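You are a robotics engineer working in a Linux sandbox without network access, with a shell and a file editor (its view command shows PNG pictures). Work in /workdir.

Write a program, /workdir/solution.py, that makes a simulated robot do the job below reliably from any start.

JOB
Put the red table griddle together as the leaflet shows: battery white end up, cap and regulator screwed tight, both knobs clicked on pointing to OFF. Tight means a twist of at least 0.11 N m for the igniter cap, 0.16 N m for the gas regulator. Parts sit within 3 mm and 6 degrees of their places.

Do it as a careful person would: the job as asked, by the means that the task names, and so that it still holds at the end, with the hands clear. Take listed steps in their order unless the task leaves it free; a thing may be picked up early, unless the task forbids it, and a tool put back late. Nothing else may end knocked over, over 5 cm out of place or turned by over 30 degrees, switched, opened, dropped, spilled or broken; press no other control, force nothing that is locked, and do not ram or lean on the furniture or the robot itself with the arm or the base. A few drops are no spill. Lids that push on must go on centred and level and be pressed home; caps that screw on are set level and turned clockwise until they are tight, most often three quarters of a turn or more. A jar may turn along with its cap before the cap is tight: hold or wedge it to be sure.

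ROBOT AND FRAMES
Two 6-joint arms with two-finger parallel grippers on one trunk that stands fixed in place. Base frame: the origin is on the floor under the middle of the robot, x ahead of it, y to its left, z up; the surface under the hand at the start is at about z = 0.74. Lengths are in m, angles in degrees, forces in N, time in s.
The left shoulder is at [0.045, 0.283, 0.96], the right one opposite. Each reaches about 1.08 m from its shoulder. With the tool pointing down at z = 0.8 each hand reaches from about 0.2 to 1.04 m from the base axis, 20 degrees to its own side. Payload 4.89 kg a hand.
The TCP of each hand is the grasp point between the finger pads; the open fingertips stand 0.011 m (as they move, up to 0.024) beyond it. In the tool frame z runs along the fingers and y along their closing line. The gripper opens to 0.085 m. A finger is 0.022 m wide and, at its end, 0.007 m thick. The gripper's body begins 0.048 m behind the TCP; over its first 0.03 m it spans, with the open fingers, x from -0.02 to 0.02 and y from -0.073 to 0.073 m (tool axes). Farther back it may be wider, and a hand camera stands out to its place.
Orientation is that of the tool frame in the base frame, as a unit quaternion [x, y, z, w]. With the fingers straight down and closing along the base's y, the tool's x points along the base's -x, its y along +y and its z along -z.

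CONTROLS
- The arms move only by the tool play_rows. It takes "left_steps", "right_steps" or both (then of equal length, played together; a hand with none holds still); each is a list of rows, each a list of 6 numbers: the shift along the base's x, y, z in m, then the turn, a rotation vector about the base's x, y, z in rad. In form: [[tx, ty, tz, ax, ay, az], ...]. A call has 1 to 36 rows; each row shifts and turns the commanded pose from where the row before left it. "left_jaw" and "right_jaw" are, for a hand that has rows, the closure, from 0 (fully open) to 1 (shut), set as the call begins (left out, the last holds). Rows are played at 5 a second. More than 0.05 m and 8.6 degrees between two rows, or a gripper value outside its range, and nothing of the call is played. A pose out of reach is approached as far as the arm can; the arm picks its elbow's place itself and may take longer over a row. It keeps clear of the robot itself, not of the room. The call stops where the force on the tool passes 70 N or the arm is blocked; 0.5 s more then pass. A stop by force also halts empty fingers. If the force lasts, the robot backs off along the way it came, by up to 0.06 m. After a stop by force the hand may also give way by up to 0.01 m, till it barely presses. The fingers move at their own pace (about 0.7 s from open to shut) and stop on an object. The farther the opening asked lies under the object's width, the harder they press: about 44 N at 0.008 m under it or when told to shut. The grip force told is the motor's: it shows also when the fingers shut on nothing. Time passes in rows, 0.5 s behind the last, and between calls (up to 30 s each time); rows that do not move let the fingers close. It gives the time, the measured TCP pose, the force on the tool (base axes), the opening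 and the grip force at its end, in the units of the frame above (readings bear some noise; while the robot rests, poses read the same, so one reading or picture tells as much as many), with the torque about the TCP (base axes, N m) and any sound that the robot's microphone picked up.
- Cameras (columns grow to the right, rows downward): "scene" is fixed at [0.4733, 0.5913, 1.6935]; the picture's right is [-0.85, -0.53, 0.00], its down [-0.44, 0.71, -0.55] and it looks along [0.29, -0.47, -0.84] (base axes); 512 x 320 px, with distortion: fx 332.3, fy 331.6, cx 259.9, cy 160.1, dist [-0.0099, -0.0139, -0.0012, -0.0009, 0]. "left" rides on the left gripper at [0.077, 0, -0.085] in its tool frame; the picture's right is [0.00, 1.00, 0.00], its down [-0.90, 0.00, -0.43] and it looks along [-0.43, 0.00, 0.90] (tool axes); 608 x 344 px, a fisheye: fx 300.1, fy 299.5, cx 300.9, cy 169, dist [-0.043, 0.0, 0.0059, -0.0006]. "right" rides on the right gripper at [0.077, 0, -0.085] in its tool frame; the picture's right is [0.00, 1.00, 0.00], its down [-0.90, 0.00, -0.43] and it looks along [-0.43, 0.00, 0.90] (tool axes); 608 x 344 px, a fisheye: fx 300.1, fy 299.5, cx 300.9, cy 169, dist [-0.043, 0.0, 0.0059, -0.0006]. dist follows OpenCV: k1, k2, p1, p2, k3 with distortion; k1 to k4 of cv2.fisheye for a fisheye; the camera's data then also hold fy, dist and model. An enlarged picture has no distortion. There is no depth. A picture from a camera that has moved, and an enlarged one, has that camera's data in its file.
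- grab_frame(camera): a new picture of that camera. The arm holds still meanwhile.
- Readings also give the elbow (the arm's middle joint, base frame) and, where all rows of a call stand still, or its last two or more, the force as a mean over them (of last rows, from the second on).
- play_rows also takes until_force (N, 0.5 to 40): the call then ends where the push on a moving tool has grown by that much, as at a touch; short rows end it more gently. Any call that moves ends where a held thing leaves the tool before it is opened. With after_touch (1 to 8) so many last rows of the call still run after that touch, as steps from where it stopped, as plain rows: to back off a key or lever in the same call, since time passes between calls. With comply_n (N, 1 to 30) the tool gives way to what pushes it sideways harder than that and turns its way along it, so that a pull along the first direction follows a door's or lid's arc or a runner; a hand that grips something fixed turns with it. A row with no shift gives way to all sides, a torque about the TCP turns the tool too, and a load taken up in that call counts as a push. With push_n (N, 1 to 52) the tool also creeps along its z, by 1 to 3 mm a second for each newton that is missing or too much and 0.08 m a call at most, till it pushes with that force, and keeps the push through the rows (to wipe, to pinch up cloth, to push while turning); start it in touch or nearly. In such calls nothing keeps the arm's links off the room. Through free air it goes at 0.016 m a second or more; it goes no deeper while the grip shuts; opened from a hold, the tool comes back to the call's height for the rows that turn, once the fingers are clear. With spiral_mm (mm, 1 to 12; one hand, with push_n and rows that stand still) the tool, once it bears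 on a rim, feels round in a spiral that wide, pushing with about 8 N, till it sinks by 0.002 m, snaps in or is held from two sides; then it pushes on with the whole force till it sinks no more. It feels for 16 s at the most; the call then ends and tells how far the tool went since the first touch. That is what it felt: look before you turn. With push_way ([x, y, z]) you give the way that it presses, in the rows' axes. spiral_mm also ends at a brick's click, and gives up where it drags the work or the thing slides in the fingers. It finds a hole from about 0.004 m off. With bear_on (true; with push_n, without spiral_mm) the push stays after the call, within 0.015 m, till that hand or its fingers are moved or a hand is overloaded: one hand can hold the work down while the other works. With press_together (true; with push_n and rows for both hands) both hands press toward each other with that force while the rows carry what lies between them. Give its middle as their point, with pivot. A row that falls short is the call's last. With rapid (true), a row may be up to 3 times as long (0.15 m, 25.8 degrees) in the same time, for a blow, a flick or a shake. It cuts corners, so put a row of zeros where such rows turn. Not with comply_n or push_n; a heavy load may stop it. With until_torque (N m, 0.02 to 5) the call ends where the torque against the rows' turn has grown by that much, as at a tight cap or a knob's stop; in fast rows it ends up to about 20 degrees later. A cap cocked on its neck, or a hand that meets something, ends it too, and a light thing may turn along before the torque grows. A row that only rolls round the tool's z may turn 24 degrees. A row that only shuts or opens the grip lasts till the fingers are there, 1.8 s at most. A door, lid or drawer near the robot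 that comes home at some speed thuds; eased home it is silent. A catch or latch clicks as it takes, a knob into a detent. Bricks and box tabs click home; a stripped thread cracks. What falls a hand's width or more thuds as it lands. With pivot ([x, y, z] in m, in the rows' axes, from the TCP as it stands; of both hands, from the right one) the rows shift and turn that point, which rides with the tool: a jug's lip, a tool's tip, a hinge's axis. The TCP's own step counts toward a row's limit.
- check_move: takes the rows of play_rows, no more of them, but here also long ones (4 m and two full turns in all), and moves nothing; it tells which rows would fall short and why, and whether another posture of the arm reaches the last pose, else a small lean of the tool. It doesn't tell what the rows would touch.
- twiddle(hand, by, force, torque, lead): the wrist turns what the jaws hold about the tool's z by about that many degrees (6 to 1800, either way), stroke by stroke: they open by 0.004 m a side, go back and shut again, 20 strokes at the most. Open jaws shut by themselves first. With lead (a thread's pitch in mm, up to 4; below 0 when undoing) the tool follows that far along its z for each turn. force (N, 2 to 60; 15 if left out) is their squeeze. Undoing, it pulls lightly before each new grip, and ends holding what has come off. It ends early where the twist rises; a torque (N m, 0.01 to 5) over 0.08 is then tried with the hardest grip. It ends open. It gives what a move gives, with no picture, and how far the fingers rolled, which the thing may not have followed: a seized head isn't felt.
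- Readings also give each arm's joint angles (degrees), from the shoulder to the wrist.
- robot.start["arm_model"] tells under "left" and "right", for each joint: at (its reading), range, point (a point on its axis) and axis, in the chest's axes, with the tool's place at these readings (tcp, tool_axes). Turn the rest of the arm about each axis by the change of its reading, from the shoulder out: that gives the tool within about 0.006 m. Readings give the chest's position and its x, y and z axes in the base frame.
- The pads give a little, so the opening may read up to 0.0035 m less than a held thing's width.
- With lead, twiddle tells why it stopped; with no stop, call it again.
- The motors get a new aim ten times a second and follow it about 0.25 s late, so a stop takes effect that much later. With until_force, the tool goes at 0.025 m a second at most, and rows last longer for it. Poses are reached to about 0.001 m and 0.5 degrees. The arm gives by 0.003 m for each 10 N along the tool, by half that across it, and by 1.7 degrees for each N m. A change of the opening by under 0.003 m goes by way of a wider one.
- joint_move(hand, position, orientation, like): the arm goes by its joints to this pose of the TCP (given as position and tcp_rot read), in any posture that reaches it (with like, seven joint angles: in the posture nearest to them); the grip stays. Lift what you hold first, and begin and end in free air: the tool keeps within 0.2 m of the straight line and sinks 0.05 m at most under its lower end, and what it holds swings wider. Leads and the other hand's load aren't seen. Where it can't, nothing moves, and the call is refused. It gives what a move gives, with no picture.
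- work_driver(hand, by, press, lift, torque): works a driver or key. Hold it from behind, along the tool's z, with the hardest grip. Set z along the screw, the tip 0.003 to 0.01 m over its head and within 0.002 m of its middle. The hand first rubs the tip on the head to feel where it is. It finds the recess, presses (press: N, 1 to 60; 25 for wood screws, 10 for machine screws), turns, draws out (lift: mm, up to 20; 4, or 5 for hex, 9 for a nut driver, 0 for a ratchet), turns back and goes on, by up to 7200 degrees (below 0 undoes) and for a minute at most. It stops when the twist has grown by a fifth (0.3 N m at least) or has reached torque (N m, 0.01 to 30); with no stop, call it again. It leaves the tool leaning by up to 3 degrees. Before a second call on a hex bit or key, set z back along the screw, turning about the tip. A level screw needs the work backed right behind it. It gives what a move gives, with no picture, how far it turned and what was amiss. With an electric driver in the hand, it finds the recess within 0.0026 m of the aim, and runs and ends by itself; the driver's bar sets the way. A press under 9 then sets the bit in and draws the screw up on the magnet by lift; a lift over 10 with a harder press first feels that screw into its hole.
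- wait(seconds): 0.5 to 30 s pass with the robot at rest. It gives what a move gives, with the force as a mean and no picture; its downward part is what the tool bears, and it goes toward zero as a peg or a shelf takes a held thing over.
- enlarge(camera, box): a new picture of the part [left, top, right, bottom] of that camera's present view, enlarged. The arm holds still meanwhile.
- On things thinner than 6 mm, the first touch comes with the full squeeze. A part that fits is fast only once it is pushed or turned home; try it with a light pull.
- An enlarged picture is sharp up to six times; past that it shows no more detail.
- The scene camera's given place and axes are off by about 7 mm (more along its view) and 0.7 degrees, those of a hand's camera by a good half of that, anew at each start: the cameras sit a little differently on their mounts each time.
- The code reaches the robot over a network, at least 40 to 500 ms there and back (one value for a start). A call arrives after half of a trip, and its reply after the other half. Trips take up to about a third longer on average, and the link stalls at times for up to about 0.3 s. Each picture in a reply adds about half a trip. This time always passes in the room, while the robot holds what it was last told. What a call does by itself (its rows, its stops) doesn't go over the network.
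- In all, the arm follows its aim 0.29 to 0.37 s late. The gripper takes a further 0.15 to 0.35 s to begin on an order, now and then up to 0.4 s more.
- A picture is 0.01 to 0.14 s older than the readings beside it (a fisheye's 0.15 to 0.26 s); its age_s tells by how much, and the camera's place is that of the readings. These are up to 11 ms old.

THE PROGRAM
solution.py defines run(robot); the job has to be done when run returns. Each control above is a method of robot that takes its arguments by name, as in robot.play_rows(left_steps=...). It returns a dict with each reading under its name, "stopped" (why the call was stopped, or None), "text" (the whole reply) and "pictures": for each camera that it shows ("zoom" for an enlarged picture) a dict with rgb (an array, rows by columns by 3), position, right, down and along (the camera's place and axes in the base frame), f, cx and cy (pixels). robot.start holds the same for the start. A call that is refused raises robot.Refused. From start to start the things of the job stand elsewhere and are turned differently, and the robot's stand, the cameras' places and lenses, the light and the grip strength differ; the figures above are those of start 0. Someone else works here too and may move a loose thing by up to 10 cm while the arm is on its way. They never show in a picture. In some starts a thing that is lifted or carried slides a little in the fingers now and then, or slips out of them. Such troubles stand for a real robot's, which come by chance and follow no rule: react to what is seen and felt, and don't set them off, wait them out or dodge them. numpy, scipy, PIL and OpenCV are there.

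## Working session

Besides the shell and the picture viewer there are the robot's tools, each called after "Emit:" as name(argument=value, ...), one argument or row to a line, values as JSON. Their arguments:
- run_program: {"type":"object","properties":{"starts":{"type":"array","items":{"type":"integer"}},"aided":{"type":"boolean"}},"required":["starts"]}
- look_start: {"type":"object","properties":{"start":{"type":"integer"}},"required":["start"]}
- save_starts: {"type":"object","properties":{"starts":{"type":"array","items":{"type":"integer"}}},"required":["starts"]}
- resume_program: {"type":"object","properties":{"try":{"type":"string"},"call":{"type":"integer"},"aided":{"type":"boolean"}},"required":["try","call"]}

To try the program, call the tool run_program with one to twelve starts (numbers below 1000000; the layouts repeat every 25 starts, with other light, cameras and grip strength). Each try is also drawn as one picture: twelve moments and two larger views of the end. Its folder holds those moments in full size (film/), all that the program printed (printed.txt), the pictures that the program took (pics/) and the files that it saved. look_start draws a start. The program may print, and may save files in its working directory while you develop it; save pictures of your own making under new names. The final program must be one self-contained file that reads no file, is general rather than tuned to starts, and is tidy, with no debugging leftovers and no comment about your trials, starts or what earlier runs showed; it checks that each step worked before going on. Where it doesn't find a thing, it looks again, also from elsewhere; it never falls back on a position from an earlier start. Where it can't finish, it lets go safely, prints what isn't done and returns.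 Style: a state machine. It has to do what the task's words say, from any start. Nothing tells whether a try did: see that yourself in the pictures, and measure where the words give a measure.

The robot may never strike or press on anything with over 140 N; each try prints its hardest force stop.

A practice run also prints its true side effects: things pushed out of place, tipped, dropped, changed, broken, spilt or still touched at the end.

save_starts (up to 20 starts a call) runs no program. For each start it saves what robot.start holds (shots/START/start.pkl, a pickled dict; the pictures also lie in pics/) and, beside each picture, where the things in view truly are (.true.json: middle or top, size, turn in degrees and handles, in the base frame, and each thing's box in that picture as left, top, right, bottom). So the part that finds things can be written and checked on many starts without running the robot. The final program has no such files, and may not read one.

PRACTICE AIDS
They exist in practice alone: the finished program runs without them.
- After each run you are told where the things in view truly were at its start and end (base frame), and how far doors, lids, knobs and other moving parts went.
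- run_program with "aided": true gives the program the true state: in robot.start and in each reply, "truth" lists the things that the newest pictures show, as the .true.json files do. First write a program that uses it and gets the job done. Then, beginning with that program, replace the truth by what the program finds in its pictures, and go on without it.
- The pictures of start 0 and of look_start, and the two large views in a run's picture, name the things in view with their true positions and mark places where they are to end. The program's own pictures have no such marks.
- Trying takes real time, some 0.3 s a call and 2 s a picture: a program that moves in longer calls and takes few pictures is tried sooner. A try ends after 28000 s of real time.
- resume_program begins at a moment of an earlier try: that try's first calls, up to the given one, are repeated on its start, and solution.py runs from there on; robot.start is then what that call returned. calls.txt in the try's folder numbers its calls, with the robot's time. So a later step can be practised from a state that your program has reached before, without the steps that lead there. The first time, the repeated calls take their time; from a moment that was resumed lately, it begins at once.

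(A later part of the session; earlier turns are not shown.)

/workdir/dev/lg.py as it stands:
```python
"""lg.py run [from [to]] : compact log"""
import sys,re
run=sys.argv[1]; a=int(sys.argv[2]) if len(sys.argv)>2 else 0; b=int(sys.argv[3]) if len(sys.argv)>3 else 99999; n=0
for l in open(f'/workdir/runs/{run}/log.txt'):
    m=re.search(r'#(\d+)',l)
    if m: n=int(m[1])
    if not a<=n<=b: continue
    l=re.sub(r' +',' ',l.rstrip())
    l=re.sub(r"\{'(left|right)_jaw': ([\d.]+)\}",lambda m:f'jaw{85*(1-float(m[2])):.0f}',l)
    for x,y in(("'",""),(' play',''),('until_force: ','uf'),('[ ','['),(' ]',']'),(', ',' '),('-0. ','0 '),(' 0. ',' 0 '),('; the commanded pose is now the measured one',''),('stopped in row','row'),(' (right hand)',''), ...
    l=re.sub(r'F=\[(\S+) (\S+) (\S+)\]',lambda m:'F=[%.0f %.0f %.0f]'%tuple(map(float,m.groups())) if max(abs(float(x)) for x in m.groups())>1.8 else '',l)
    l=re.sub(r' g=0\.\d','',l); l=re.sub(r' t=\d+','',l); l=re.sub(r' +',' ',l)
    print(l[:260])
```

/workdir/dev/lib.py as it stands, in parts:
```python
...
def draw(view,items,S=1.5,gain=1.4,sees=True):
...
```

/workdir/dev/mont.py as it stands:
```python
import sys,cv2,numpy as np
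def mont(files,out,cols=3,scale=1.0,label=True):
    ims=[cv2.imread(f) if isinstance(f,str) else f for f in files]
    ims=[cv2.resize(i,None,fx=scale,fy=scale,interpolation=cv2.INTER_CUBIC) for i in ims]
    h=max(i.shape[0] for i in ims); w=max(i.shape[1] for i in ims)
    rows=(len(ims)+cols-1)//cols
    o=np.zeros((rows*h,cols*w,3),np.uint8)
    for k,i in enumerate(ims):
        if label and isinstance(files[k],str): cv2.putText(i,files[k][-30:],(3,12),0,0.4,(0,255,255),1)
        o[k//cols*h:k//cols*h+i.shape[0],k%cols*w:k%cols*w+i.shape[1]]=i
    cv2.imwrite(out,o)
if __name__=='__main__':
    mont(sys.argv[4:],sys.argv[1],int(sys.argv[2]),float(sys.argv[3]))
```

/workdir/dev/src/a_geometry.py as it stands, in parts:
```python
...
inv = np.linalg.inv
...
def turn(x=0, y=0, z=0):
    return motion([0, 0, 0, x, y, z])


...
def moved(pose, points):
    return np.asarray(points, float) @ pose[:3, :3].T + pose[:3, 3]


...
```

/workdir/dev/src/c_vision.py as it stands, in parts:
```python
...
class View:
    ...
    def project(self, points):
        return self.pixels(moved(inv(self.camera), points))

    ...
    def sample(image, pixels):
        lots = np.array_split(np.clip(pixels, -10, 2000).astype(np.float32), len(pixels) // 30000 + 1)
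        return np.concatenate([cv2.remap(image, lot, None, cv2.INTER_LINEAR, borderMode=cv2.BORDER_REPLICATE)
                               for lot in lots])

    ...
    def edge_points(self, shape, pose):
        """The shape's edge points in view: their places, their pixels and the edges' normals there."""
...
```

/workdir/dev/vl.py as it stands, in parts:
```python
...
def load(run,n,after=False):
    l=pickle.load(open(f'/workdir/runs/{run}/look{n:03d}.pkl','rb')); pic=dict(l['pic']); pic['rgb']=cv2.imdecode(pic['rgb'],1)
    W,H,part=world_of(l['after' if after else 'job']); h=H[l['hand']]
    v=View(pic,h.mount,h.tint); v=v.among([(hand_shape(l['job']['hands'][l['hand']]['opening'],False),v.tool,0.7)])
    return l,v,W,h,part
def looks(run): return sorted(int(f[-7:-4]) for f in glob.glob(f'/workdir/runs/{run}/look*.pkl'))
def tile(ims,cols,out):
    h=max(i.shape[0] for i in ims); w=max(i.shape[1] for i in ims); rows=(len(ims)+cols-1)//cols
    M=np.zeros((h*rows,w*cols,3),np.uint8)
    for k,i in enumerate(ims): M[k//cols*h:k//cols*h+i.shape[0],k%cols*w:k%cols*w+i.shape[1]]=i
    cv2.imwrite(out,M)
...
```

View /workdir/pics/v.png

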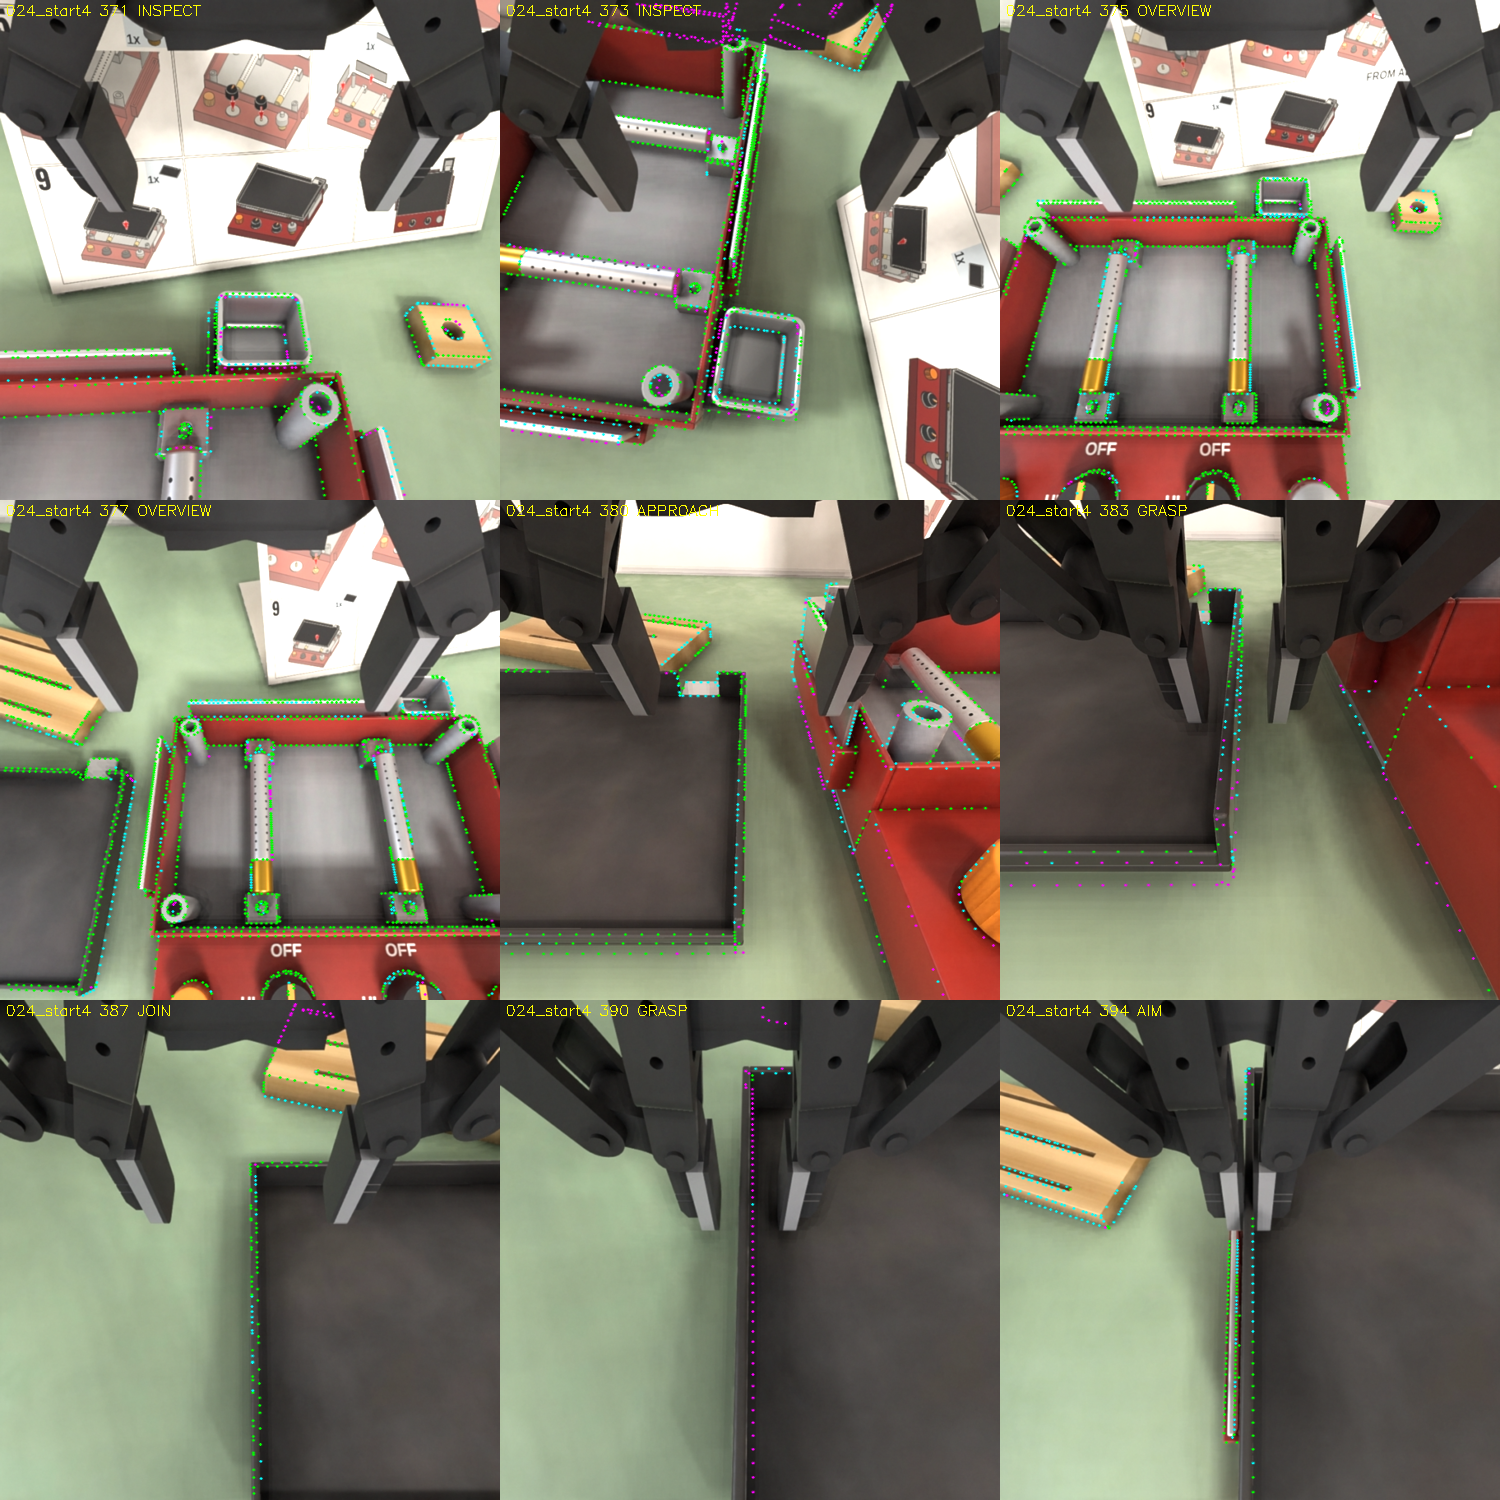

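```bash
cd /workdir/dev; export OMP_NUM_THREADS=1; cat lib.py | head -40; cat > /tmp/t19.py <<'E'
import sys; sys.path.insert(0,'/workdir/dev')
from vl import *
run='024_start4'
for n in looks(run):
    l=pickle.load(open(f'/workdir/runs/{run}/look{n:03d}.pkl','rb'))
    if l['state'] in('JOIN','OVERVIEW','GRASP','APPROACH') and n>370 and n<520:
        for nm,T,m in l['fits']:
            if nm in('cooking plate','body'):
                tr=[t for t in l['truth'] if ('plate' in str(t).lower() if nm!='body' else 'body' in str(t).lower())]
                print(n,l['state'],l['hand'],nm,round(m,2),T[:3,3].round(1),round(np.degrees(np.arctan2(T[1,0],T[0,0])),2),[ {k:v for k,v in t.items() if k not in('box','size','handles','boxes')} for t in tr][:1])
E
python /tmp/t19.py | cut -c1-250
```

```text
import glob,pickle,json,time
from mont import mont
for _f in sorted(glob.glob('/workdir/dev/src/[a-h]_*.py')): exec(compile(open(_f).read(),_f,'exec'))
def data(s): return pickle.load(open(f'/workdir/runs/012_start{s}/data.pkl','rb'))
def get(s,name,h): return [d for d in data(s) if d['name']==name and d['hand']==h][0]
def draw(view,items,S=1.5,gain=1.4,sees=True):
    im=cv2.resize(np.clip(view.rgb[...,::-1]*gain,0,255).astype(np.uint8),None,fx=S,fy=S,interpolation=cv2.INTER_CUBIC)
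    for shape,pose in items:
        if sees:
            P,uv,n=view.edge_points(shape,pose)
            if not len(P): continue
            o,g=view.nearest_edges(uv,n,2)
        else:
            uv=view.project(moved(pose,shape.points[shape.outline(pose,view.eye)])); o=g=np.zeros(len(uv))
        for u,oo,gg in zip(uv,o,g):
            if np.abs(u).max()<2000: cv2.circle(im,tuple((((u+.5)*S-.5)*16).astype(int)),14,(255,0,255) if gg<2.4 else (0,255,0) if abs(oo)<1 else (255,255,0),-1,cv2.LINE_AA,4)
    return im[::-1,::-1].copy()
def vec(T): return np.round(np.r_[T[:3,3],rotvec(T)],2)
np.set_printoptions(suppress=True,linewidth=200)
KIND={'table griddle body':(BODY,(12,0,-41)),'burner tube':(BURNER,(0,0,-9)),'igniter battery':(BATTERY,(0,0,-25)),'short wind guard':(SHORT_GUARD,(0,0,-26)),'long wind guard':(LONG_GUARD,(0,0,-26)),'drip cup':(CUP,(0,0,-20)),'small cooking plate':(PLATE,(-11,0,-19)),'control knob':(KNOB,(0,0,-10)),'igniter cap':(CAP,(0,0,-10)),'gas regulator':(REGULATOR,(0,0,-25)),'battery holder':(HOLDER,(0,0,-10)),'guard block':(BLOCK,(0,0,-10))}
def truth_things(truth):
    return [(t['name'],KIND[t['name']][0].shape,shift(*np.array(t['centre'])*1000)@turn(z=t['yaw']+90)@shift(*KIND[t['name']][1])) for t in truth if t['name'] in KIND]
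def refmount(s,h):
    x=pickle.load(open('/workdir/dev/ba3.pkl','rb'))[1][s,h]; return CAMERA@motion(np.r_[x[:3],np.degrees(x[3:6]*1e-3)])
def refview(s,n,h):
    d=get(s,n,h); v=View(d['pic'],refmount(s,h)); v.hiders=[(hand_shape(d['read'][h+'_gripper_width']*1000,False),v.tool,1.5)]; return v,d
377 OVERVIEW left body 0.87 [789.6  78.8 740.2] 2.98 [{'name': 'table griddle body', 'centre': [0.779, 0.078, 0.781], 'yaw': -87.0, 'tilt': 0, 'foot_top_z': [0.74, 0.822]}]
380 APPROACH right cooking plate 0.83 [735.3 405.2 739.5] 1.33 [{'name': 'small cooking plate', 'centre': [0.748, 0.407, 0.759], 'yaw': -89.0, 'tilt': 0, 'foot_top_z': [0.74, 0.778]}]
383 GRASP right cooking plate 0.63 [735.5 405.6 739.5] 1.3 [{'name': 'small cooking plate', 'centre': [0.748, 0.407, 0.759], 'yaw': -89.0, 'tilt': 0, 'foot_top_z': [0.74, 0.778]}]
387 JOIN left cooking plate 0.96 [736.2 405.2 739.5] 1.58 [{'name': 'small cooking plate', 'centre': [0.748, 0.407, 0.759], 'yaw': -89.0, 'tilt': 0, 'foot_top_z': [0.74, 0.778]}]
390 GRASP left cooking plate 0.82 [736.5 405.3 739.5] 1.34 [{'name': 'small cooking plate', 'centre': [0.748, 0.407, 0.759], 'yaw': -89.0, 'tilt': 0, 'foot_top_z': [0.74, 0.778]}]
412 OVERVIEW left body 0.87 [789.7  79.1 740.2] 2.98 [{'name': 'table griddle body', 'centre': [0.779, 0.078, 0.781], 'yaw': -87.0, 'tilt': 0, 'foot_top_z': [0.74, 0.822]}]
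415 APPROACH right cooking plate 0.77 [737.  402.7 739.7] 1.84 [{'name': 'small cooking plate', 'centre': [0.75, 0.404, 0.759], 'yaw': -88.0, 'tilt': 0, 'foot_top_z': [0.74, 0.778]}]
418 GRASP right cooking plate 0.65 [736.9 403.1 739.7] 1.8 [{'name': 'small cooking plate', 'centre': [0.75, 0.404, 0.759], 'yaw': -88.0, 'tilt': 0, 'foot_top_z': [0.74, 0.778]}]
421 JOIN left cooking plate 0.99 [736.7 403.5 739.7] 1.67 [{'name': 'small cooking plate', 'centre': [0.75, 0.404, 0.759], 'yaw': -88.0, 'tilt': 0, 'foot_top_z': [0.74, 0.778]}]
424 GRASP left cooking plate 0.84 [737.3 403.2 739.8] 2.0 [{'name': 'small cooking plate', 'centre': [0.75, 0.404, 0.759], 'yaw': -88.0, 'tilt': 0, 'foot_top_z': [0.74, 0.778]}]
445 OVERVIEW left body 0.88 [789.4  79.1 739.9] 2.98 [{'name': 'table griddle body', 'centre': [0.779, 0.078, 0.781], 'yaw': -87.0, 'tilt': 0, 'foot_top_z': [0.74, 0.822]}]
448 APPROACH right cooking plate 0.76 [735.3 403.2 740.5] 1.91 [{'name': 'small cooking plate', 'centre': [0.748, 0.405, 0.759], 'yaw': -88.0, 'tilt': 0, 'foot_top_z': [0.74, 0.778]}]
451 GRASP right cooking plate 0.6 [735.1 403.4 740.5] 1.93 [{'name': 'small cooking plate', 'centre': [0.748, 0.405, 0.759], 'yaw': -88.0, 'tilt': 0, 'foot_top_z': [0.74, 0.778]}]
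454 JOIN left cooking plate 0.96 [736.  403.9 740.5] 2.13 [{'name': 'small cooking plate', 'centre': [0.749, 0.405, 0.759], 'yaw': -88.0, 'tilt': 0, 'foot_top_z': [0.74, 0.778]}]
457 GRASP left cooking plate 0.84 [735.9 403.6 740.5] 2.13 [{'name': 'small cooking plate', 'centre': [0.748, 0.405, 0.759], 'yaw': -88.0, 'tilt': 0, 'foot_top_z': [0.74, 0.778]}]
479 OVERVIEW left body 0.88 [789.6  78.9 740. ] 2.97 [{'name': 'table griddle body', 'centre': [0.779, 0.078, 0.781], 'yaw': -87.0, 'tilt': 0, 'foot_top_z': [0.74, 0.822]}]
482 APPROACH right cooking plate 0.74 [735.5 403.9 740.4] 2.29 [{'name': 'small cooking plate', 'centre': [0.748, 0.405, 0.759], 'yaw': -88.0, 'tilt': 0, 'foot_top_z': [0.74, 0.778]}]
485 GRASP right cooking plate 0.63 [735.1 403.9 740.4] 2.18 [{'name': 'small cooking plate', 'centre': [0.748, 0.405, 0.759], 'yaw': -88.0, 'tilt': 0, 'foot_top_z': [0.74, 0.778]}]
488 JOIN left cooking plate 0.96 [735.3 404.5 740.4] 2.58 [{'name': 'small cooking plate', 'centre': [0.748, 0.405, 0.759], 'yaw': -88.0, 'tilt': 0, 'foot_top_z': [0.74, 0.778]}]
491 GRASP left cooking plate 0.89 [734.6 404.2 740.4] 2.38 [{'name': 'small cooking plate', 'centre': [0.748, 0.405, 0.759], 'yaw': -88.0, 'tilt': 0, 'foot_top_z': [0.74, 0.778]}]
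513 OVERVIEW left body 0.87 [789.2  79.3 739.7] 2.99 [{'name': 'table griddle body', 'centre': [0.779, 0.078, 0.781], 'yaw': -87.0, 'tilt': 0, 'foot_top_z': [0.74, 0.822]}]
516 APPROACH right cooking plate 0.66 [732.7 404.9 742.9] 2.72 [{'name': 'small cooking plate', 'centre': [0.749, 0.407, 0.759], 'yaw': -87.0, 'tilt': 0, 'foot_top_z': [0.74, 0.778]}]
519 GRASP right cooking plate 0.56 [732.9 405.  743. ] 2.8 [{'name': 'small cooking plate', 'centre': [0.749, 0.407, 0.759], 'yaw': -87.0, 'tilt': 0, 'foot_top_z': [0.74, 0.778]}]
```

```bash
cd /workdir/dev; export OMP_NUM_THREADS=1; cat > /tmp/t20.py <<'E'
import sys; sys.path.insert(0,'/workdir/dev')
from vl import *
ims=[]
for n,box in((383,(60,200,400,420)),(380,(0,120,340,480))):
    l,v,W,h,part=load('024_start4',n,True)
    print(v.size)
    s=3
    base=draw(v,[],s,2.6)[::-1,::-1].copy(); raw=base.copy()
    P,uv,nn=v.edge_points(part.shape,part.pose)
    for u in uv[::2]: cv2.circle(base,tuple((((u+.5)*s-.5)*16).astype(int)),16,(255,0,255),-1,cv2.LINE_AA,4)
    for im in(raw,base):
        im=im[::-1,::-1]; H=im.shape[0]
        ims.append(im[int(H*.52):int(H*.98),int(H*.22):int(H*.68)].copy())
tile(ims,2,'/workdir/pics/v.png')
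E
python /tmp/t20.py; cat geo.py | head -80
```

```text
[608 608]
[608 608]
# parametric edge fitting, for measuring the parts only
import sys; sys.path.insert(0,'/workdir/dev')
from base import *
from scipy.optimize import least_squares
from scipy.ndimage import map_coordinates, gaussian_filter1d
def load(f):
    p,e=pickle.load(open(f,'rb')); p=dict(p); p['read']=e; p['name']=f.split('/')[-1][:-4]; return p
def corr(p,x):
    A=np.array([p['right'],p['down'],p['along']]).T
    U,_,Vt=np.linalg.svd(A); A=U@Vt
    q=dict(p); q['position']=p['position']+A@x[:3]*1e-3; B=A@Rot.from_rotvec(np.array(x[3:6])*1e-3).as_matrix()
    q['right'],q['down'],q['along']=B.T
    if len(x)>6: q['f']=p['f']*(1+x[6]*1e-3)
    return q
class M:
    def __init__(s,eye): s.P=[];s.T=[];s.N=[];s.box=[];s.cyl=[];s.eye=eye
    def line(s,name,a,b,n=12):
        a=np.array(a,float);b=np.array(b,float); t=(np.arange(n)+.5)/n
        s.P.append(a+t[:,None]*(b-a)); s.T.append(np.tile((b-a)/np.linalg.norm(b-a),(n,1))); s.N+=[name]*n
    def rect(s,name,x0,x1,y0,y1,z,nx=12,ny=12,sides='fblr'):
        if 'f' in sides: s.line(name+'f',(x0,y0,z),(x0,y1,z),ny)
        if 'b' in sides: s.line(name+'b',(x1,y0,z),(x1,y1,z),ny)
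        if 'r' in sides: s.line(name+'r',(x0,y0,z),(x1,y0,z),nx)
        if 'l' in sides: s.line(name+'l',(x0,y1,z),(x1,y1,z),nx)
    def circ(s,name,c,r,n=24,ax=2,a0=0,a1=360):
        a=np.radians(a0+(np.arange(n)+.5)/n*(a1-a0)); e=np.eye(3); u,v=e[(ax+1)%3],e[(ax+2)%3]
        s.P.append(np.array(c)+r*(np.cos(a)[:,None]*u+np.sin(a)[:,None]*v)); s.T.append(-np.sin(a)[:,None]*u+np.cos(a)[:,None]*v); s.N+=[name]*n
    def sil(s,name,c0,c1,r0,r1=None,n=6):
        r1=r0 if r1 is None else r1
        c0=np.array(c0,float);c1=np.array(c1,float); L=np.linalg.norm(c1-c0); a=(c1-c0)/L
        d=s.eye-c0; h=d@a; d=d-h*a; D=np.linalg.norm(d); u=d/D; v=np.cross(a,u)
        co=np.clip((r0+(r1-r0)*h/L)/D,-1,1); si=np.sqrt(1-co*co)
        for sg in (1,-1):
            w=co*u+sg*si*v; s.line(name,c0+r0*w,c1+r1*w,n)
    def solid(s,x0,x1,y0,y1,z0,z1): s.box.append((np.minimum([x0,y0,z0],[x1,y1,z1]),np.maximum([x0,y0,z0],[x1,y1,z1])))
    def rod(s,c,r,z0,z1,ax=2): s.cyl.append((np.array(c,float),r,z0,z1,ax))
    def done(s): s.P=np.concatenate(s.P); s.T=np.concatenate(s.T); s.N=np.array(s.N); return s
def hidden(P,eye,box,cyl,m=0.4):
    D=eye-P; D/=np.linalg.norm(D,axis=1,keepdims=True); D=np.where(np.abs(D)<1e-9,1e-9,D); h=np.zeros(len(P),bool)
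    for lo,hi in box:
        a=(lo+m-P)/D;b=(hi-m-P)/D; t0=np.minimum(a,b).max(1);t1=np.maximum(a,b).min(1); h|=(t1>np.maximum(t0,0))
    for c,r,z0,z1,ax in cyl:
        i=[(ax+1)%3,(ax+2)%3]; o=P[:,i]-c; d=D[:,i]; A=(d*d).sum(1);B=(o*d).sum(1);C=(o*o).sum(1)-(r-m)**2
        q=B*B-A*C; sq=np.sqrt(np.maximum(q,0)); a=(z0+m-P[:,ax])/D[:,ax];b=(z1-m-P[:,ax])/D[:,ax]
        t0=np.maximum((-B-sq)/A,np.minimum(a,b));t1=np.minimum((-B+sq)/A,np.maximum(a,b)); h|=(q>0)&(t1>np.maximum(t0,0))
    return h
def feat(p):
    if 'feat' not in p:
        f=cv2.GaussianBlur(p['rgb'].astype(np.float32),(0,0),0.6); R,G,B=f[...,0],f[...,1],f[...,2]
        p['feat']=np.dstack([(R+G+B)/3,1.5*(R-G),1.5*((R+G)/2-B)])
    return p['feat']
def search(p,uv,n,W):
    s=np.arange(-W-2,W+2.01,0.5); t=np.stack([-n[:,1],n[:,0]],1); F=feat(p); prof=0
    for k in (-1.5,0,1.5):
        q=(uv[:,None]+s[None,:,None]*n[:,None]+k*t[:,None]).astype(np.float32)
        prof=prof+cv2.remap(F,q[...,0],q[...,1],cv2.INTER_LINEAR,borderMode=cv2.BORDER_REPLICATE)/3
    g=np.linalg.norm(gaussian_filter1d(prof,1.2,axis=1,order=1),axis=2)*2
    pk=(g[:,1:-1]>=g[:,:-2])&(g[:,1:-1]>g[:,2:])&(np.abs(s[1:-1])<=W)
    sc=np.where(pk,g[:,1:-1]*np.exp(-0.5*(s[1:-1]/(0.7*W))**2),0); i=sc.argmax(1)+1; r=np.arange(len(i))
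    a,b,c=g[r,i-1],g[r,i],g[r,i+1]; return s[i]+0.25*(a-c)/np.minimum(a-2*b+c,-1e-6),np.where(sc.max(1)>0,b,0)
def fit(views,model,par,free,Ws=(5,4,3,2,2,2),prior={},show=None,mask=None):
    # views: list of (pic, camera key); par: dict incl. X,Y,Z(mm),TH(deg), cam params key+'0..5'
    def geom(par,p,ck):
        q=corr(p,[par[ck+str(i)] for i in range(6)]+[par.get(ck+'6',0)]); R=rz(par['TH'])@ry(par.get('RY',0))@rx(par.get('RX',0)); o=np.array([par['X'],par['Y'],par['Z']])
        eye=R.T@(q['position']*1000-o); m=model(par,M(eye)).done()
        return m,project(q,(m.P@R.T+o)/1000),project(q,((m.P+0.1*m.T)@R.T+o)/1000)
    for W in Ws:
        obs=[]
        for p,ck in views:
            feat(p); m,uv,uv2=geom(par,p,ck); t=uv2-uv; L=np.linalg.norm(t,axis=1); t/=L[:,None]+1e-12; n=np.stack([t[:,1],-t[:,0]],1)
            H,Wd=p['rgb'].shape[:2]
            ok=~hidden(m.P,m.eye,m.box,m.cyl)&(uv.min(1)>6)&(uv[:,0]<Wd-7)&(uv[:,1]<H-7)&(L>0.35*np.median(L))
            q=np.stack([(uv[:,0]-p['cx'])/p['f'],(uv[:,1]-p['cy'])/p['f']],1)
            ok&=~((q[:,1]>0.14)&(np.abs(q[:,0])>0.28))
            o,g=search(p,uv,n,W); ok&=g>2.0
            obs.append((ok,uv+o[:,None]*n,n,np.minimum(g/8,1),m.N,uv))
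        def res(x):
            q=dict(par); q.update(zip(free,x)); r=[]
            for (p,ck),(ok,tg,n,w,_,_) in zip(views,obs):
                r.append((((geom(q,p,ck)[1]-tg)*n).sum(1)*w)[ok])
```

View /workdir/pics/v.png

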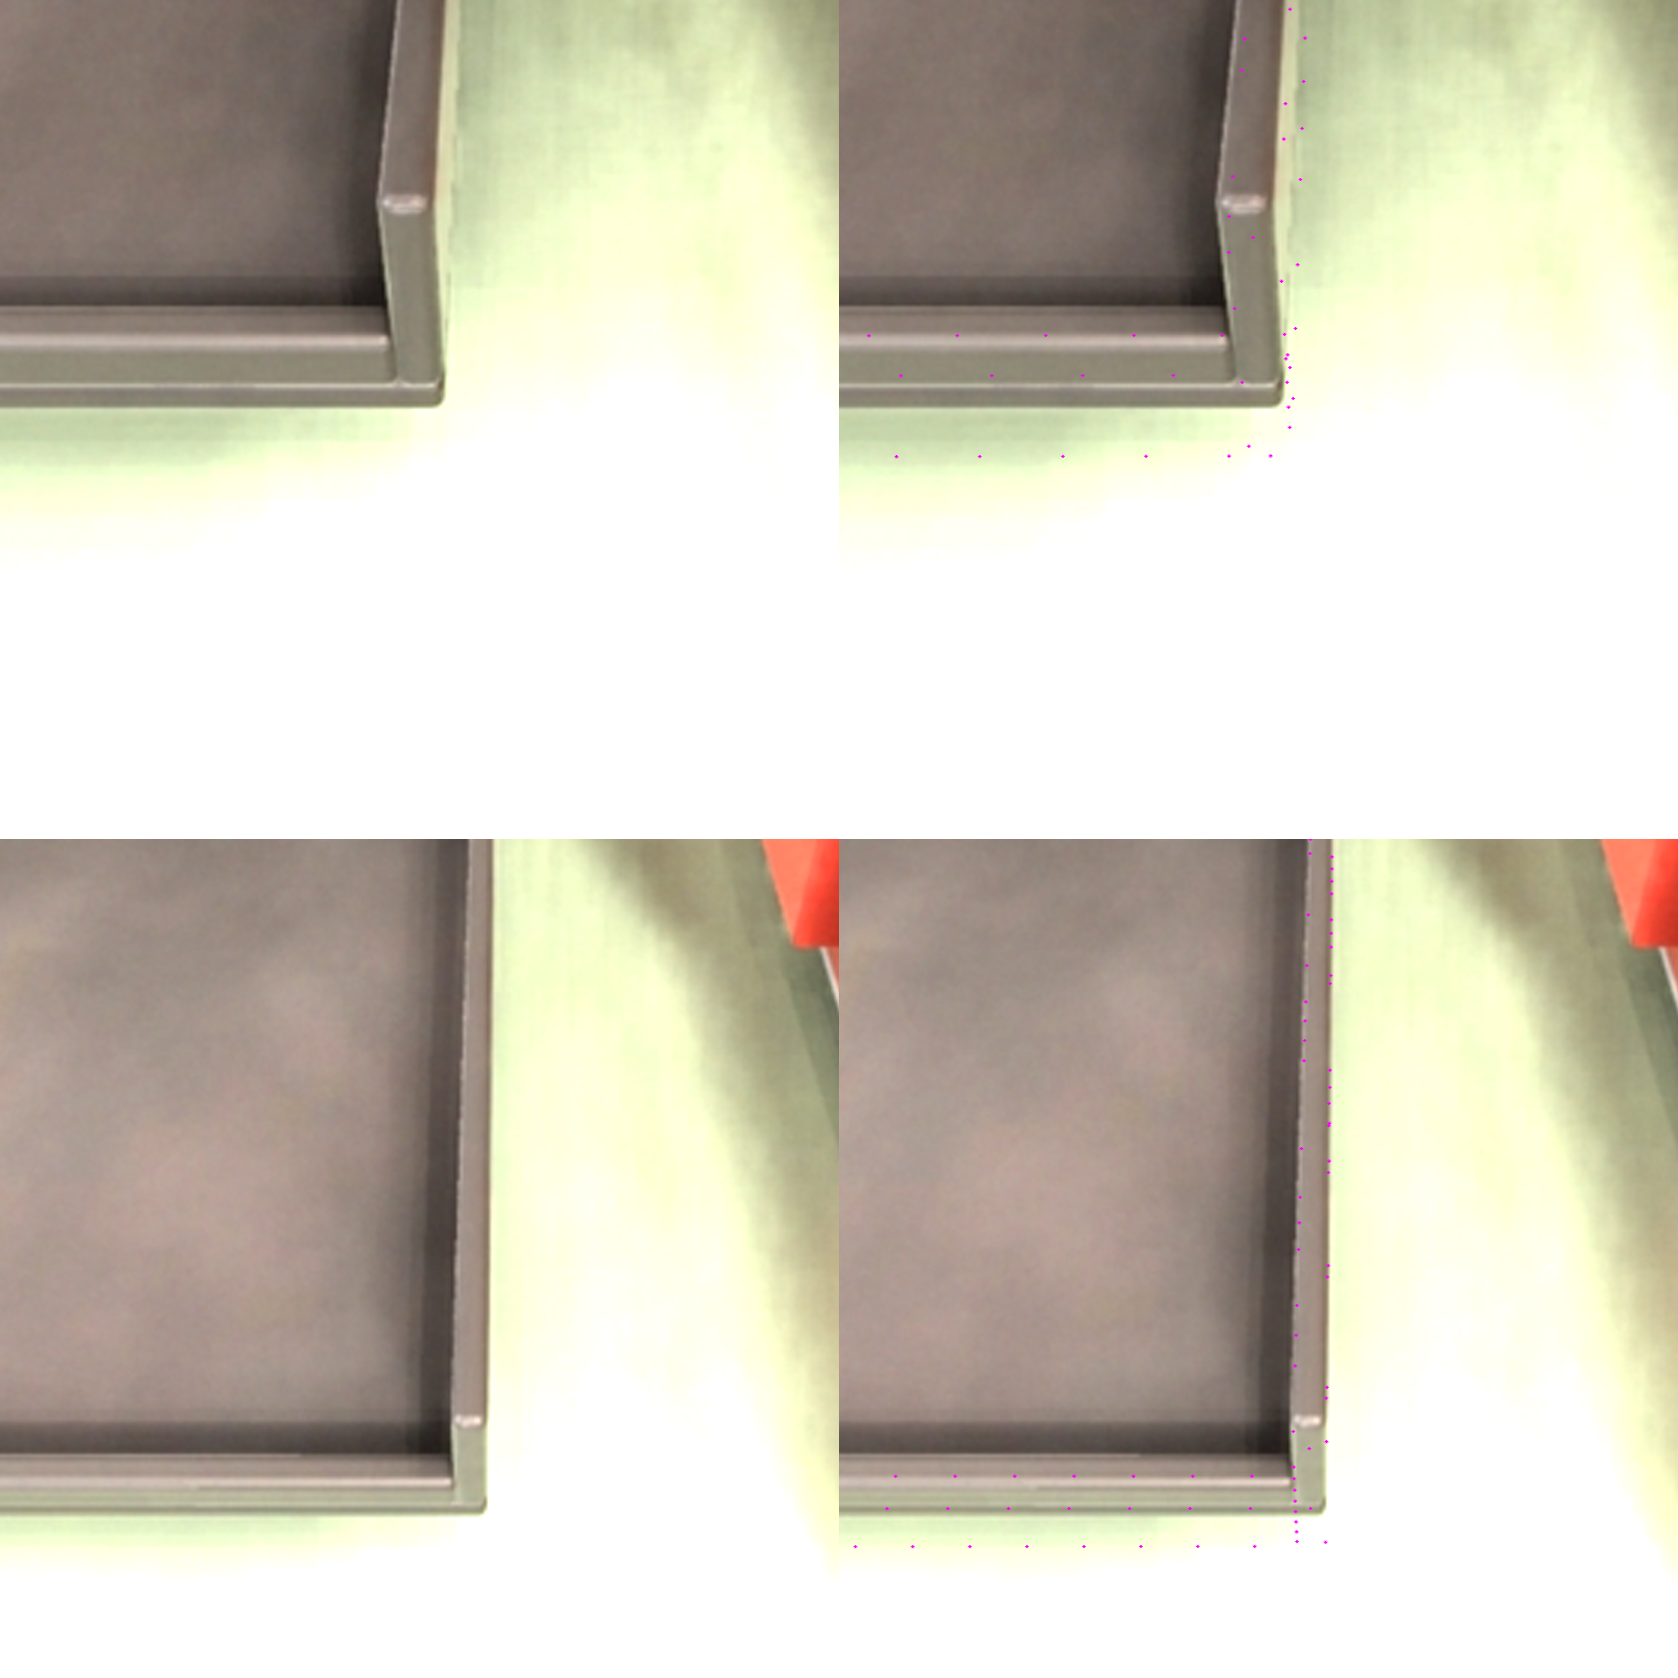

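```bash
cd /workdir/dev; export OMP_NUM_THREADS=1; cat > /tmp/t21.py <<'E'
import sys; sys.path.insert(0,'/workdir/dev')
from vl import *
from scipy.signal import find_peaks
for n in (380,383,415,418,448,451):
    l,v,W,h,part=load('024_start4',n,True)
    T=part.pose; eye=moved(inv(T),v.eye)
    if n==380: print([t for t in l['truth'] if 'plate' in t['name']])
    def prof(pts):
        c=np.mean([v.sample(v.rgb.mean(2),v.project(moved(T,p))[:,None])[:,0] for p in pts],0)
        g=np.abs(np.gradient(cv2.GaussianBlur(c[None],(0,0),1.5)[0])); i,_=find_peaks(g,prominence=0.12); return i,g[i]
    zs=np.arange(5,45,.1)
    i,g=prof([np.c_[np.full(len(zs),-90),np.full(len(zs),y),zs] for y in np.arange(-125,-95,2)])
    print(n,eye.round(1),'front',[(round(zs[k],1),round(float(x),1)) for k,x in zip(i,g)])
    i,g=prof([np.c_[np.full(len(zs),-90),np.full(len(zs),y),zs] for y in (-136,-136.5,-135.5)])
    print('      side',[(round(zs[k],1),round(float(x),1)) for k,x in zip(i,g)])
E
python /tmp/t21.py; grep -h -i "plate" ../runs/023_start6/*.txt | grep -v confirm | tail -5 | cut -c1-400; ls ../runs/023_start6 | grep -v look
```

```text
[{'name': 'small cooking plate', 'centre': [0.748, 0.407, 0.759], 'size': [0.276, 0.202, 0.038], 'yaw': -89.0, 'tilt': 0, 'foot_top_z': [0.74, 0.778]}]
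380 [-133.  -138.4  152.5] front [(np.float64(12.0), 0.3), (np.float64(15.6), 0.2), (np.float64(20.7), 1.5), (np.float64(23.2), 1.0), (np.float64(24.8), 0.5), (np.float64(26.3), 0.2), (np.float64(27.2), 0.4), (np.float64(28.7), 1.0), (np.float64(31.0), 1.3), (np.float64(35.3), 0.8), (np.float64(36.8), 2.5), (np.float64(44.0), 0.9)]
      side [(np.float64(7.0), 0.3), (np.float64(11.0), 0.2), (np.float64(20.6), 3.8), (np.float64(23.2), 1.0), (np.float64(24.8), 0.5), (np.float64(43.4), 1.4), (np.float64(44.6), 1.2)]
383 [-131.8 -141.6   94.4] front [(np.float64(5.5), 0.2), (np.float64(9.0), 0.3), (np.float64(10.8), 0.5), (np.float64(14.3), 0.5), (np.float64(16.4), 0.2), (np.float64(18.0), 0.3), (np.float64(18.9), 4.2), (np.float64(20.3), 0.2), (np.float64(21.5), 2.3), (np.float64(22.1), 2.2), (np.float64(26.6), 1.8), (np.float64(27.9), 2.1), (np.float64(30.0), 0.8), (np.float64(30.5), 0.4), (np.float64(31.1), 3.6), (np.float64(32.6), 0.6), (np.float64(34.2), 1.1), (np.float64(35.5), 0.3)]
      side [(np.float64(5.4), 0.3), (np.float64(10.2), 0.3), (np.float64(12.0), 0.5), (np.float64(14.3), 0.4), (np.float64(17.8), 0.2), (np.float64(18.8), 7.6), (np.float64(21.3), 2.8), (np.float64(22.0), 3.5), (np.float64(40.2), 2.9), (np.float64(41.9), 2.8)]
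415 [-129.4 -137.1  157. ] front [(np.float64(7.3), 0.3), (np.float64(12.1), 0.3), (np.float64(16.1), 0.2), (np.float64(19.0), 0.2), (np.float64(22.7), 1.5), (np.float64(25.5), 0.9), (np.float64(29.2), 0.5), (np.float64(30.7), 1.1), (np.float64(33.0), 1.2), (np.float64(37.7), 0.7), (np.float64(38.5), 0.2), (np.float64(39.3), 1.6), (np.float64(43.8), 0.2)]
      side [(np.float64(7.5), 0.3), (np.float64(11.6), 0.2), (np.float64(17.6), 0.2), (np.float64(20.4), 0.2), (np.float64(22.3), 3.2), (np.float64(25.0), 0.8), (np.float64(26.8), 0.3), (np.float64(43.4), 0.4), (np.float64(44.6), 0.8)]
418 [-134.1 -139.8   95.6] front [(np.float64(5.3), 0.2), (np.float64(6.8), 0.4), (np.float64(8.7), 0.3), (np.float64(9.7), 0.3), (np.float64(12.8), 0.6), (np.float64(14.9), 0.4), (np.float64(18.9), 0.4), (np.float64(19.6), 4.1), (np.float64(22.1), 2.2), (np.float64(22.7), 3.4), (np.float64(23.7), 0.2), (np.float64(26.7), 1.7), (np.float64(28.5), 2.2), (np.float64(30.4), 0.5), (np.float64(30.9), 0.7), (np.float64(31.5), 3.9), (np.float64(33.0), 0.5), (np.float64(34.8), 0.8), (np.float64(36.1), 0.3)]
      side [(np.float64(7.0), 0.3), (np.float64(9.4), 0.3), (np.float64(13.0), 0.5), (np.float64(14.8), 0.3), (np.float64(17.7), 0.3), (np.float64(18.5), 0.5), (np.float64(19.4), 6.7), (np.float64(20.5), 0.4), (np.float64(22.0), 2.4), (np.float64(22.8), 2.8), (np.float64(31.3), 0.1), (np.float64(34.3), 0.1), (np.float64(40.9), 1.9), (np.float64(42.0), 2.0), (np.float64(42.5), 2.1), (np.float64(44.6), 0.3)]
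448 [-133.  -138.1  151.9] front [(np.float64(6.2), 0.2), (np.float64(13.6), 0.5), (np.float64(23.0), 1.7), (np.float64(25.4), 1.0), (np.float64(27.0), 0.4), (np.float64(29.3), 0.3), (np.float64(30.9), 1.2), (np.float64(33.0), 1.5), (np.float64(37.1), 0.7), (np.float64(38.6), 2.1), (np.float64(44.6), 0.4)]
      side [(np.float64(6.6), 0.2), (np.float64(9.5), 0.3), (np.float64(13.1), 0.3), (np.float64(20.9), 0.3), (np.float64(22.7), 4.1), (np.float64(25.1), 0.6), (np.float64(26.7), 0.4), (np.float64(44.6), 0.8)]
451 [-131.7 -140.8   93.4] front [(np.float64(5.3), 0.3), (np.float64(6.8), 0.3), (np.float64(8.7), 0.4), (np.float64(11.2), 0.2), (np.float64(12.9), 0.6), (np.float64(15.0), 0.6), (np.float64(19.0), 0.4), (np.float64(19.7), 3.8), (np.float64(20.6), 0.3), (np.float64(22.1), 2.5), (np.float64(22.8), 2.9), (np.float64(23.5), 0.2), (np.float64(27.1), 1.7), (np.float64(28.5), 2.4), (np.float64(30.4), 0.6), (np.float64(30.9), 0.8), (np.float64(31.5), 4.1), (np.float64(33.3), 0.6), (np.float64(34.6), 0.8), (np.float64(35.9), 0.5), (np.float64(38.1), 0.1)]
      side [(np.float64(5.3), 0.3), (np.float64(8.5), 0.2), (np.float64(9.8), 0.2), (np.float64(11.2), 0.4), (np.float64(13.0), 0.5), (np.float64(15.0), 0.4), (np.float64(17.8), 0.2), (np.float64(19.5), 7.0), (np.float64(21.8), 2.1), (np.float64(22.6), 3.9), (np.float64(23.6), 0.2), (np.float64(25.1), 0.2), (np.float64(32.7), 0.1), (np.float64(40.5), 1.9), (np.float64(42.1), 2.8), (np.float64(43.7), 0.3), (np.float64(44.6), 0.2)]
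SEAT #387 cooking plate 
RELEASE #391 cooking plate 
CHECK #394 cooking plate 
CHOOSE #395 cooking plate 
PARK #395 cooking plate 
calls.txt
film
film.png
log.txt
pics
printed.txt
solution.py
states.pkl
```

```bash
cd /workdir/dev; export OMP_NUM_THREADS=1; cat > /tmp/t22.py <<'E'
import sys; sys.path.insert(0,'/workdir/dev')
from vl import *
for run in sorted(glob.glob('/workdir/runs/02[0-3]*')):
    run=run.split('/')[-1]; L=looks(run)
    for n in L[-3:]:
        l=pickle.load(open(f'/workdir/runs/{run}/look{n:03d}.pkl','rb'))
        tr={t['name']:t for t in l['truth'] or []}
        if 'small cooking plate' in tr and 'table griddle body' in tr:
            p,b=tr['small cooking plate'],tr['table griddle body']
            d=moved(turn(z=-(b['yaw']+90)),1000*(np.array(p['centre'])-b['centre']))
            print(run,n,l['state'],d.round(1),p['yaw']-b['yaw'],p['foot_top_z'],b['size'],[(a,round(m,2)) for a,T,m in l['fits']])
E
python /tmp/t22.py; python lg.py 023_start6 380 396; python lg.py 023_start7 | tail -22
```

```text
022_start0 126 LOOK_AROUND [-48.8 369.1 -22. ] -6.0 [0.74, 0.778] [0.302, 0.316, 0.082] []
022_start0 128 LOOK_AROUND [-48.8 369.1 -22. ] -6.0 [0.74, 0.778] [0.302, 0.316, 0.082] []
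022_start0 130 LOOK_AROUND [-48.8 369.1 -22. ] -6.0 [0.74, 0.778] [0.302, 0.316, 0.082] [('body', np.float64(0.86)), ('battery holder', np.float64(0.95)), ('igniter cap', np.float64(0.98)), ('burner tube', np.float64(0.77)), ('knob', np.float64(0.86))]
022_start1 531 LOOK_AROUND [-59.6 332.1 -22. ] 3.0 [0.74, 0.778] [0.302, 0.316, 0.082] []
022_start1 533 LOOK_AROUND [-59.6 332.1 -22. ] 3.0 [0.74, 0.778] [0.302, 0.316, 0.082] []
022_start1 535 LOOK_AROUND [-59.6 332.1 -22. ] 3.0 [0.74, 0.778] [0.302, 0.316, 0.082] [('battery holder', np.float64(0.98)), ('drip cup', np.float64(0.92))]
022_start2 311 LOOK_AROUND [-56.4 381.  -22. ] -3.0 [0.74, 0.778] [0.302, 0.316, 0.082] []
022_start2 313 LOOK_AROUND [-56.4 381.  -22. ] -3.0 [0.74, 0.778] [0.302, 0.316, 0.082] []
022_start2 315 LOOK_AROUND [-56.4 381.  -22. ] -3.0 [0.74, 0.778] [0.302, 0.316, 0.082] [('short guard', np.float64(0.65))]
022_start3 305 SURVEY [-46.7 330.9 -22. ] -10.0 [0.74, 0.778] [0.302, 0.316, 0.082] []
022_start3 307 SURVEY [-46.7 330.9 -22. ] -10.0 [0.74, 0.778] [0.302, 0.316, 0.082] []
022_start3 309 SURVEY [-46.7 330.9 -22. ] -10.0 [0.74, 0.778] [0.302, 0.316, 0.082] [('body', np.float64(0.82)), ('body', np.float64(0.87)), ('cooking plate', np.float64(0.86)), ('cooking plate', np.float64(0.6)), ('guard block', np.float64(0.95)), ('battery holder', np.float64(0.98)), ('knob', np.float64(0.84)), ('knob', np.float64(0.85)), ('gas regulator', np.float64(0.89)), ('drip cup', np.float64(0.79))]
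023_start4 343 SURVEY [139.8 279.1 -12. ] -19.0 [0.739, 0.799] [0.302, 0.316, 0.082] []
023_start4 345 SURVEY [139.8 279.1 -12. ] -19.0 [0.739, 0.799] [0.302, 0.316, 0.082] []
023_start4 347 SURVEY [139.8 279.1 -12. ] -19.0 [0.739, 0.799] [0.302, 0.316, 0.082] [('body', np.float64(0.82)), ('body', np.float64(0.85)), ('battery holder', np.float64(0.91))]
023_start5 451 SURVEY [48.8 70.9 50. ] -10.0 [0.812, 0.85] [0.302, 0.316, 0.082] []
023_start5 453 SURVEY [48.8 70.9 50. ] -10.0 [0.812, 0.85] [0.302, 0.316, 0.082] []
023_start5 455 SURVEY [48.8 70.9 50. ] -10.0 [0.812, 0.85] [0.302, 0.316, 0.082] [('guard block', np.float64(0.79)), ('battery holder', np.float64(0.8))]
023_start6 384 GRASP [  5.1 293.  -12. ] -3.0 [0.739, 0.8] [0.302, 0.316, 0.082] [('cooking plate', np.float64(0.79))]
023_start6 387 AIM [22.1  4.6 97. ] 0.0 [0.854, 0.901] [0.302, 0.316, 0.082] [('body', np.float64(0.4)), ('cooking plate', np.float64(0.9))]
023_start6 395 CHECK [22.  -0.4 46. ] 0.0 [0.808, 0.846] [0.302, 0.316, 0.082] [('body', np.float64(0.25)), ('cooking plate', np.float64(0.91))]
023_start7 337 INSPECT [23.   0.4 46. ] 1.0 [0.808, 0.846] [0.302, 0.316, 0.082] []
023_start7 339 INSPECT [23.   0.4 46. ] 1.0 [0.808, 0.846] [0.302, 0.316, 0.082] []
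023_start7 341 INSPECT [23.   0.4 46. ] 1.0 [0.808, 0.846] [0.302, 0.316, 0.082] [('body', np.float64(0.65)), ('cooking plate', np.float64(0.68))]
 #380 l n=5 jaw60 p=[865.7 365.3 861.1] w=59.8
 #381 look l
 confirm cooking plate m=0.89 d=[0.1 -0.7 0.1 0 0 -0.] at [780. 370. 750.] 0.3s
 plan SEAT [l w3+20 c1.7 lean4 hd-92 at[867. 364. 796.]] -> [l w3+9 c1.3 lean0 hd-89 at[893. 79. 855.]] 0.8s
APPROACH #381 cooking plate
 plan SEAT [l w3+20 c1.7 lean4 hd-92 at[867. 364. 796.]] -> [l w3+9 c1.3 lean0 hd-89 at[893. 79. 855.]] 0.1s
GRASP #381 cooking plate
 #382 l n=1 jaw23 p=[866. 364.6 861.] w=23.0
 #383 l n=13 {uf6} p=[866.3 364.4 795.4] w=23.0
 #384 look l
 confirm cooking plate m=0.79 d=[-0.1 0 0 0 0 -0.1] at [780. 370. 750.] 0.7s
 #385 l n=1 jaw0 p=[866.5 364.4 795.8] w=3.6 g=31.5
CARRY #385 cooking plate
 #386 l n=18 p=[889.7 81.5 905.9] F=[0 -0 -6] w=4.0 g=31.7
AIM #386 cooking plate
 #387 look l
 confirm body m=0.40 d=[-1.3 -2.4 0 0 0 -0.1] at [803. 75. 740.] 1.2s
 confirm cooking plate m=0.90 d=[0. 0.1 0 0.1 -0.1 -0.3] at [802. 80. 862.] 0.3s
SEAT #387 cooking plate
 #388 l n=1 p=[889.7 79.3 906.1] F=[0 -0 -6] w=4.0 g=31.5
 #389 l n=8 {uf6} p=[890.2 77.9 869.8] F=[0 1 -6] w=4.0 g=31.9
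 #390 l n=1 p=[891.2 76.9 869.5] F=[0 -1 -7] w=4.0 g=31.5
 #391 l n=10 {uf4} p=[890.8 77.4 855.1] F=[-0 -0 -4] w=3.9 g=31.1 ["row 10: the force on the tool changed by as much as was asked; the commanded pose now lies on the rows line as far along as t"]
RELEASE #391 cooking plate
 #392 l n=1 jaw14 p=[892.2 76.7 855.1] w=13.9
 #393 l n=2 p=[892. 76.7 878.7] w=13.9
 #394 l n=1 jaw60 p=[892.2 75.6 906.1] w=60.1
CHECK #394 cooking plate
 #395 look l
 confirm body m=0.25 d=[-0.2 -1.1 0 0 0 0.] at [803. 74. 740.] 1.0s
 confirm cooking plate m=0.91 d=[-0.2 1.2 -0.3 1.9 -1.1 0.1] at [803. 75. 810.] 0.3s
CHOOSE #395 cooking plate
PARK #395 cooking plate
 #396 l n=1 jaw70 p=[892.2 75.6 906.2] w=70.1
RELEASE #331 cooking plate
 #332 l n=1 jaw14 p=[891. 94.6 852.9] w=12.6
 #333 l n=3 p=[890.9 93.3 877.6] w=12.6
 #334 l n=1 jaw60 p=[888.2 92.2 904.6] w=60.1
CHECK #334 cooking plate
 #335 look l
 confirm body m=0.40 d=[-0.2 -2.1 0 0 0 -0.] at [799. 92. 740.] 1.2s
 confirm cooking plate m=0.71 d=[3.7 1.2 -0.8 1.6 -1.4 -0.] at [803. 94. 809.] 0.3s
INSPECT #335 cooking plate
 #336 l n=3 jaw85 p=[802.6 47.4 900.5] w=85.2
 #337 look l
 #338 l n=15 jaw85 p=[857. 95.3 900.7] w=85.2
 #339 look l
 #340 l n=15 jaw85 p=[802.8 136.5 901.2] w=85.2
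 #341 look l
 confirm body m=0.65 d=[3.2 -0.7 0 0 0 -0.6] at [803. 92. 740.] 3.2s
 confirm cooking plate m=0.68 d=[-0.9 1.9 -1.5 -0.5 -0.1 0.2] at [802. 94. 808.] 4.0s
CHOOSE #341 cooking plate
PARK #341 cooking plate
 #342 l n=1 jaw85 p=[802.8 136.3 901.] w=85.2
 #343 l n=1 p=[802.8 136.3 901.] w=85.2
 #344 l n=15 p=[618. 401.4 1040.6] w=85.2
```

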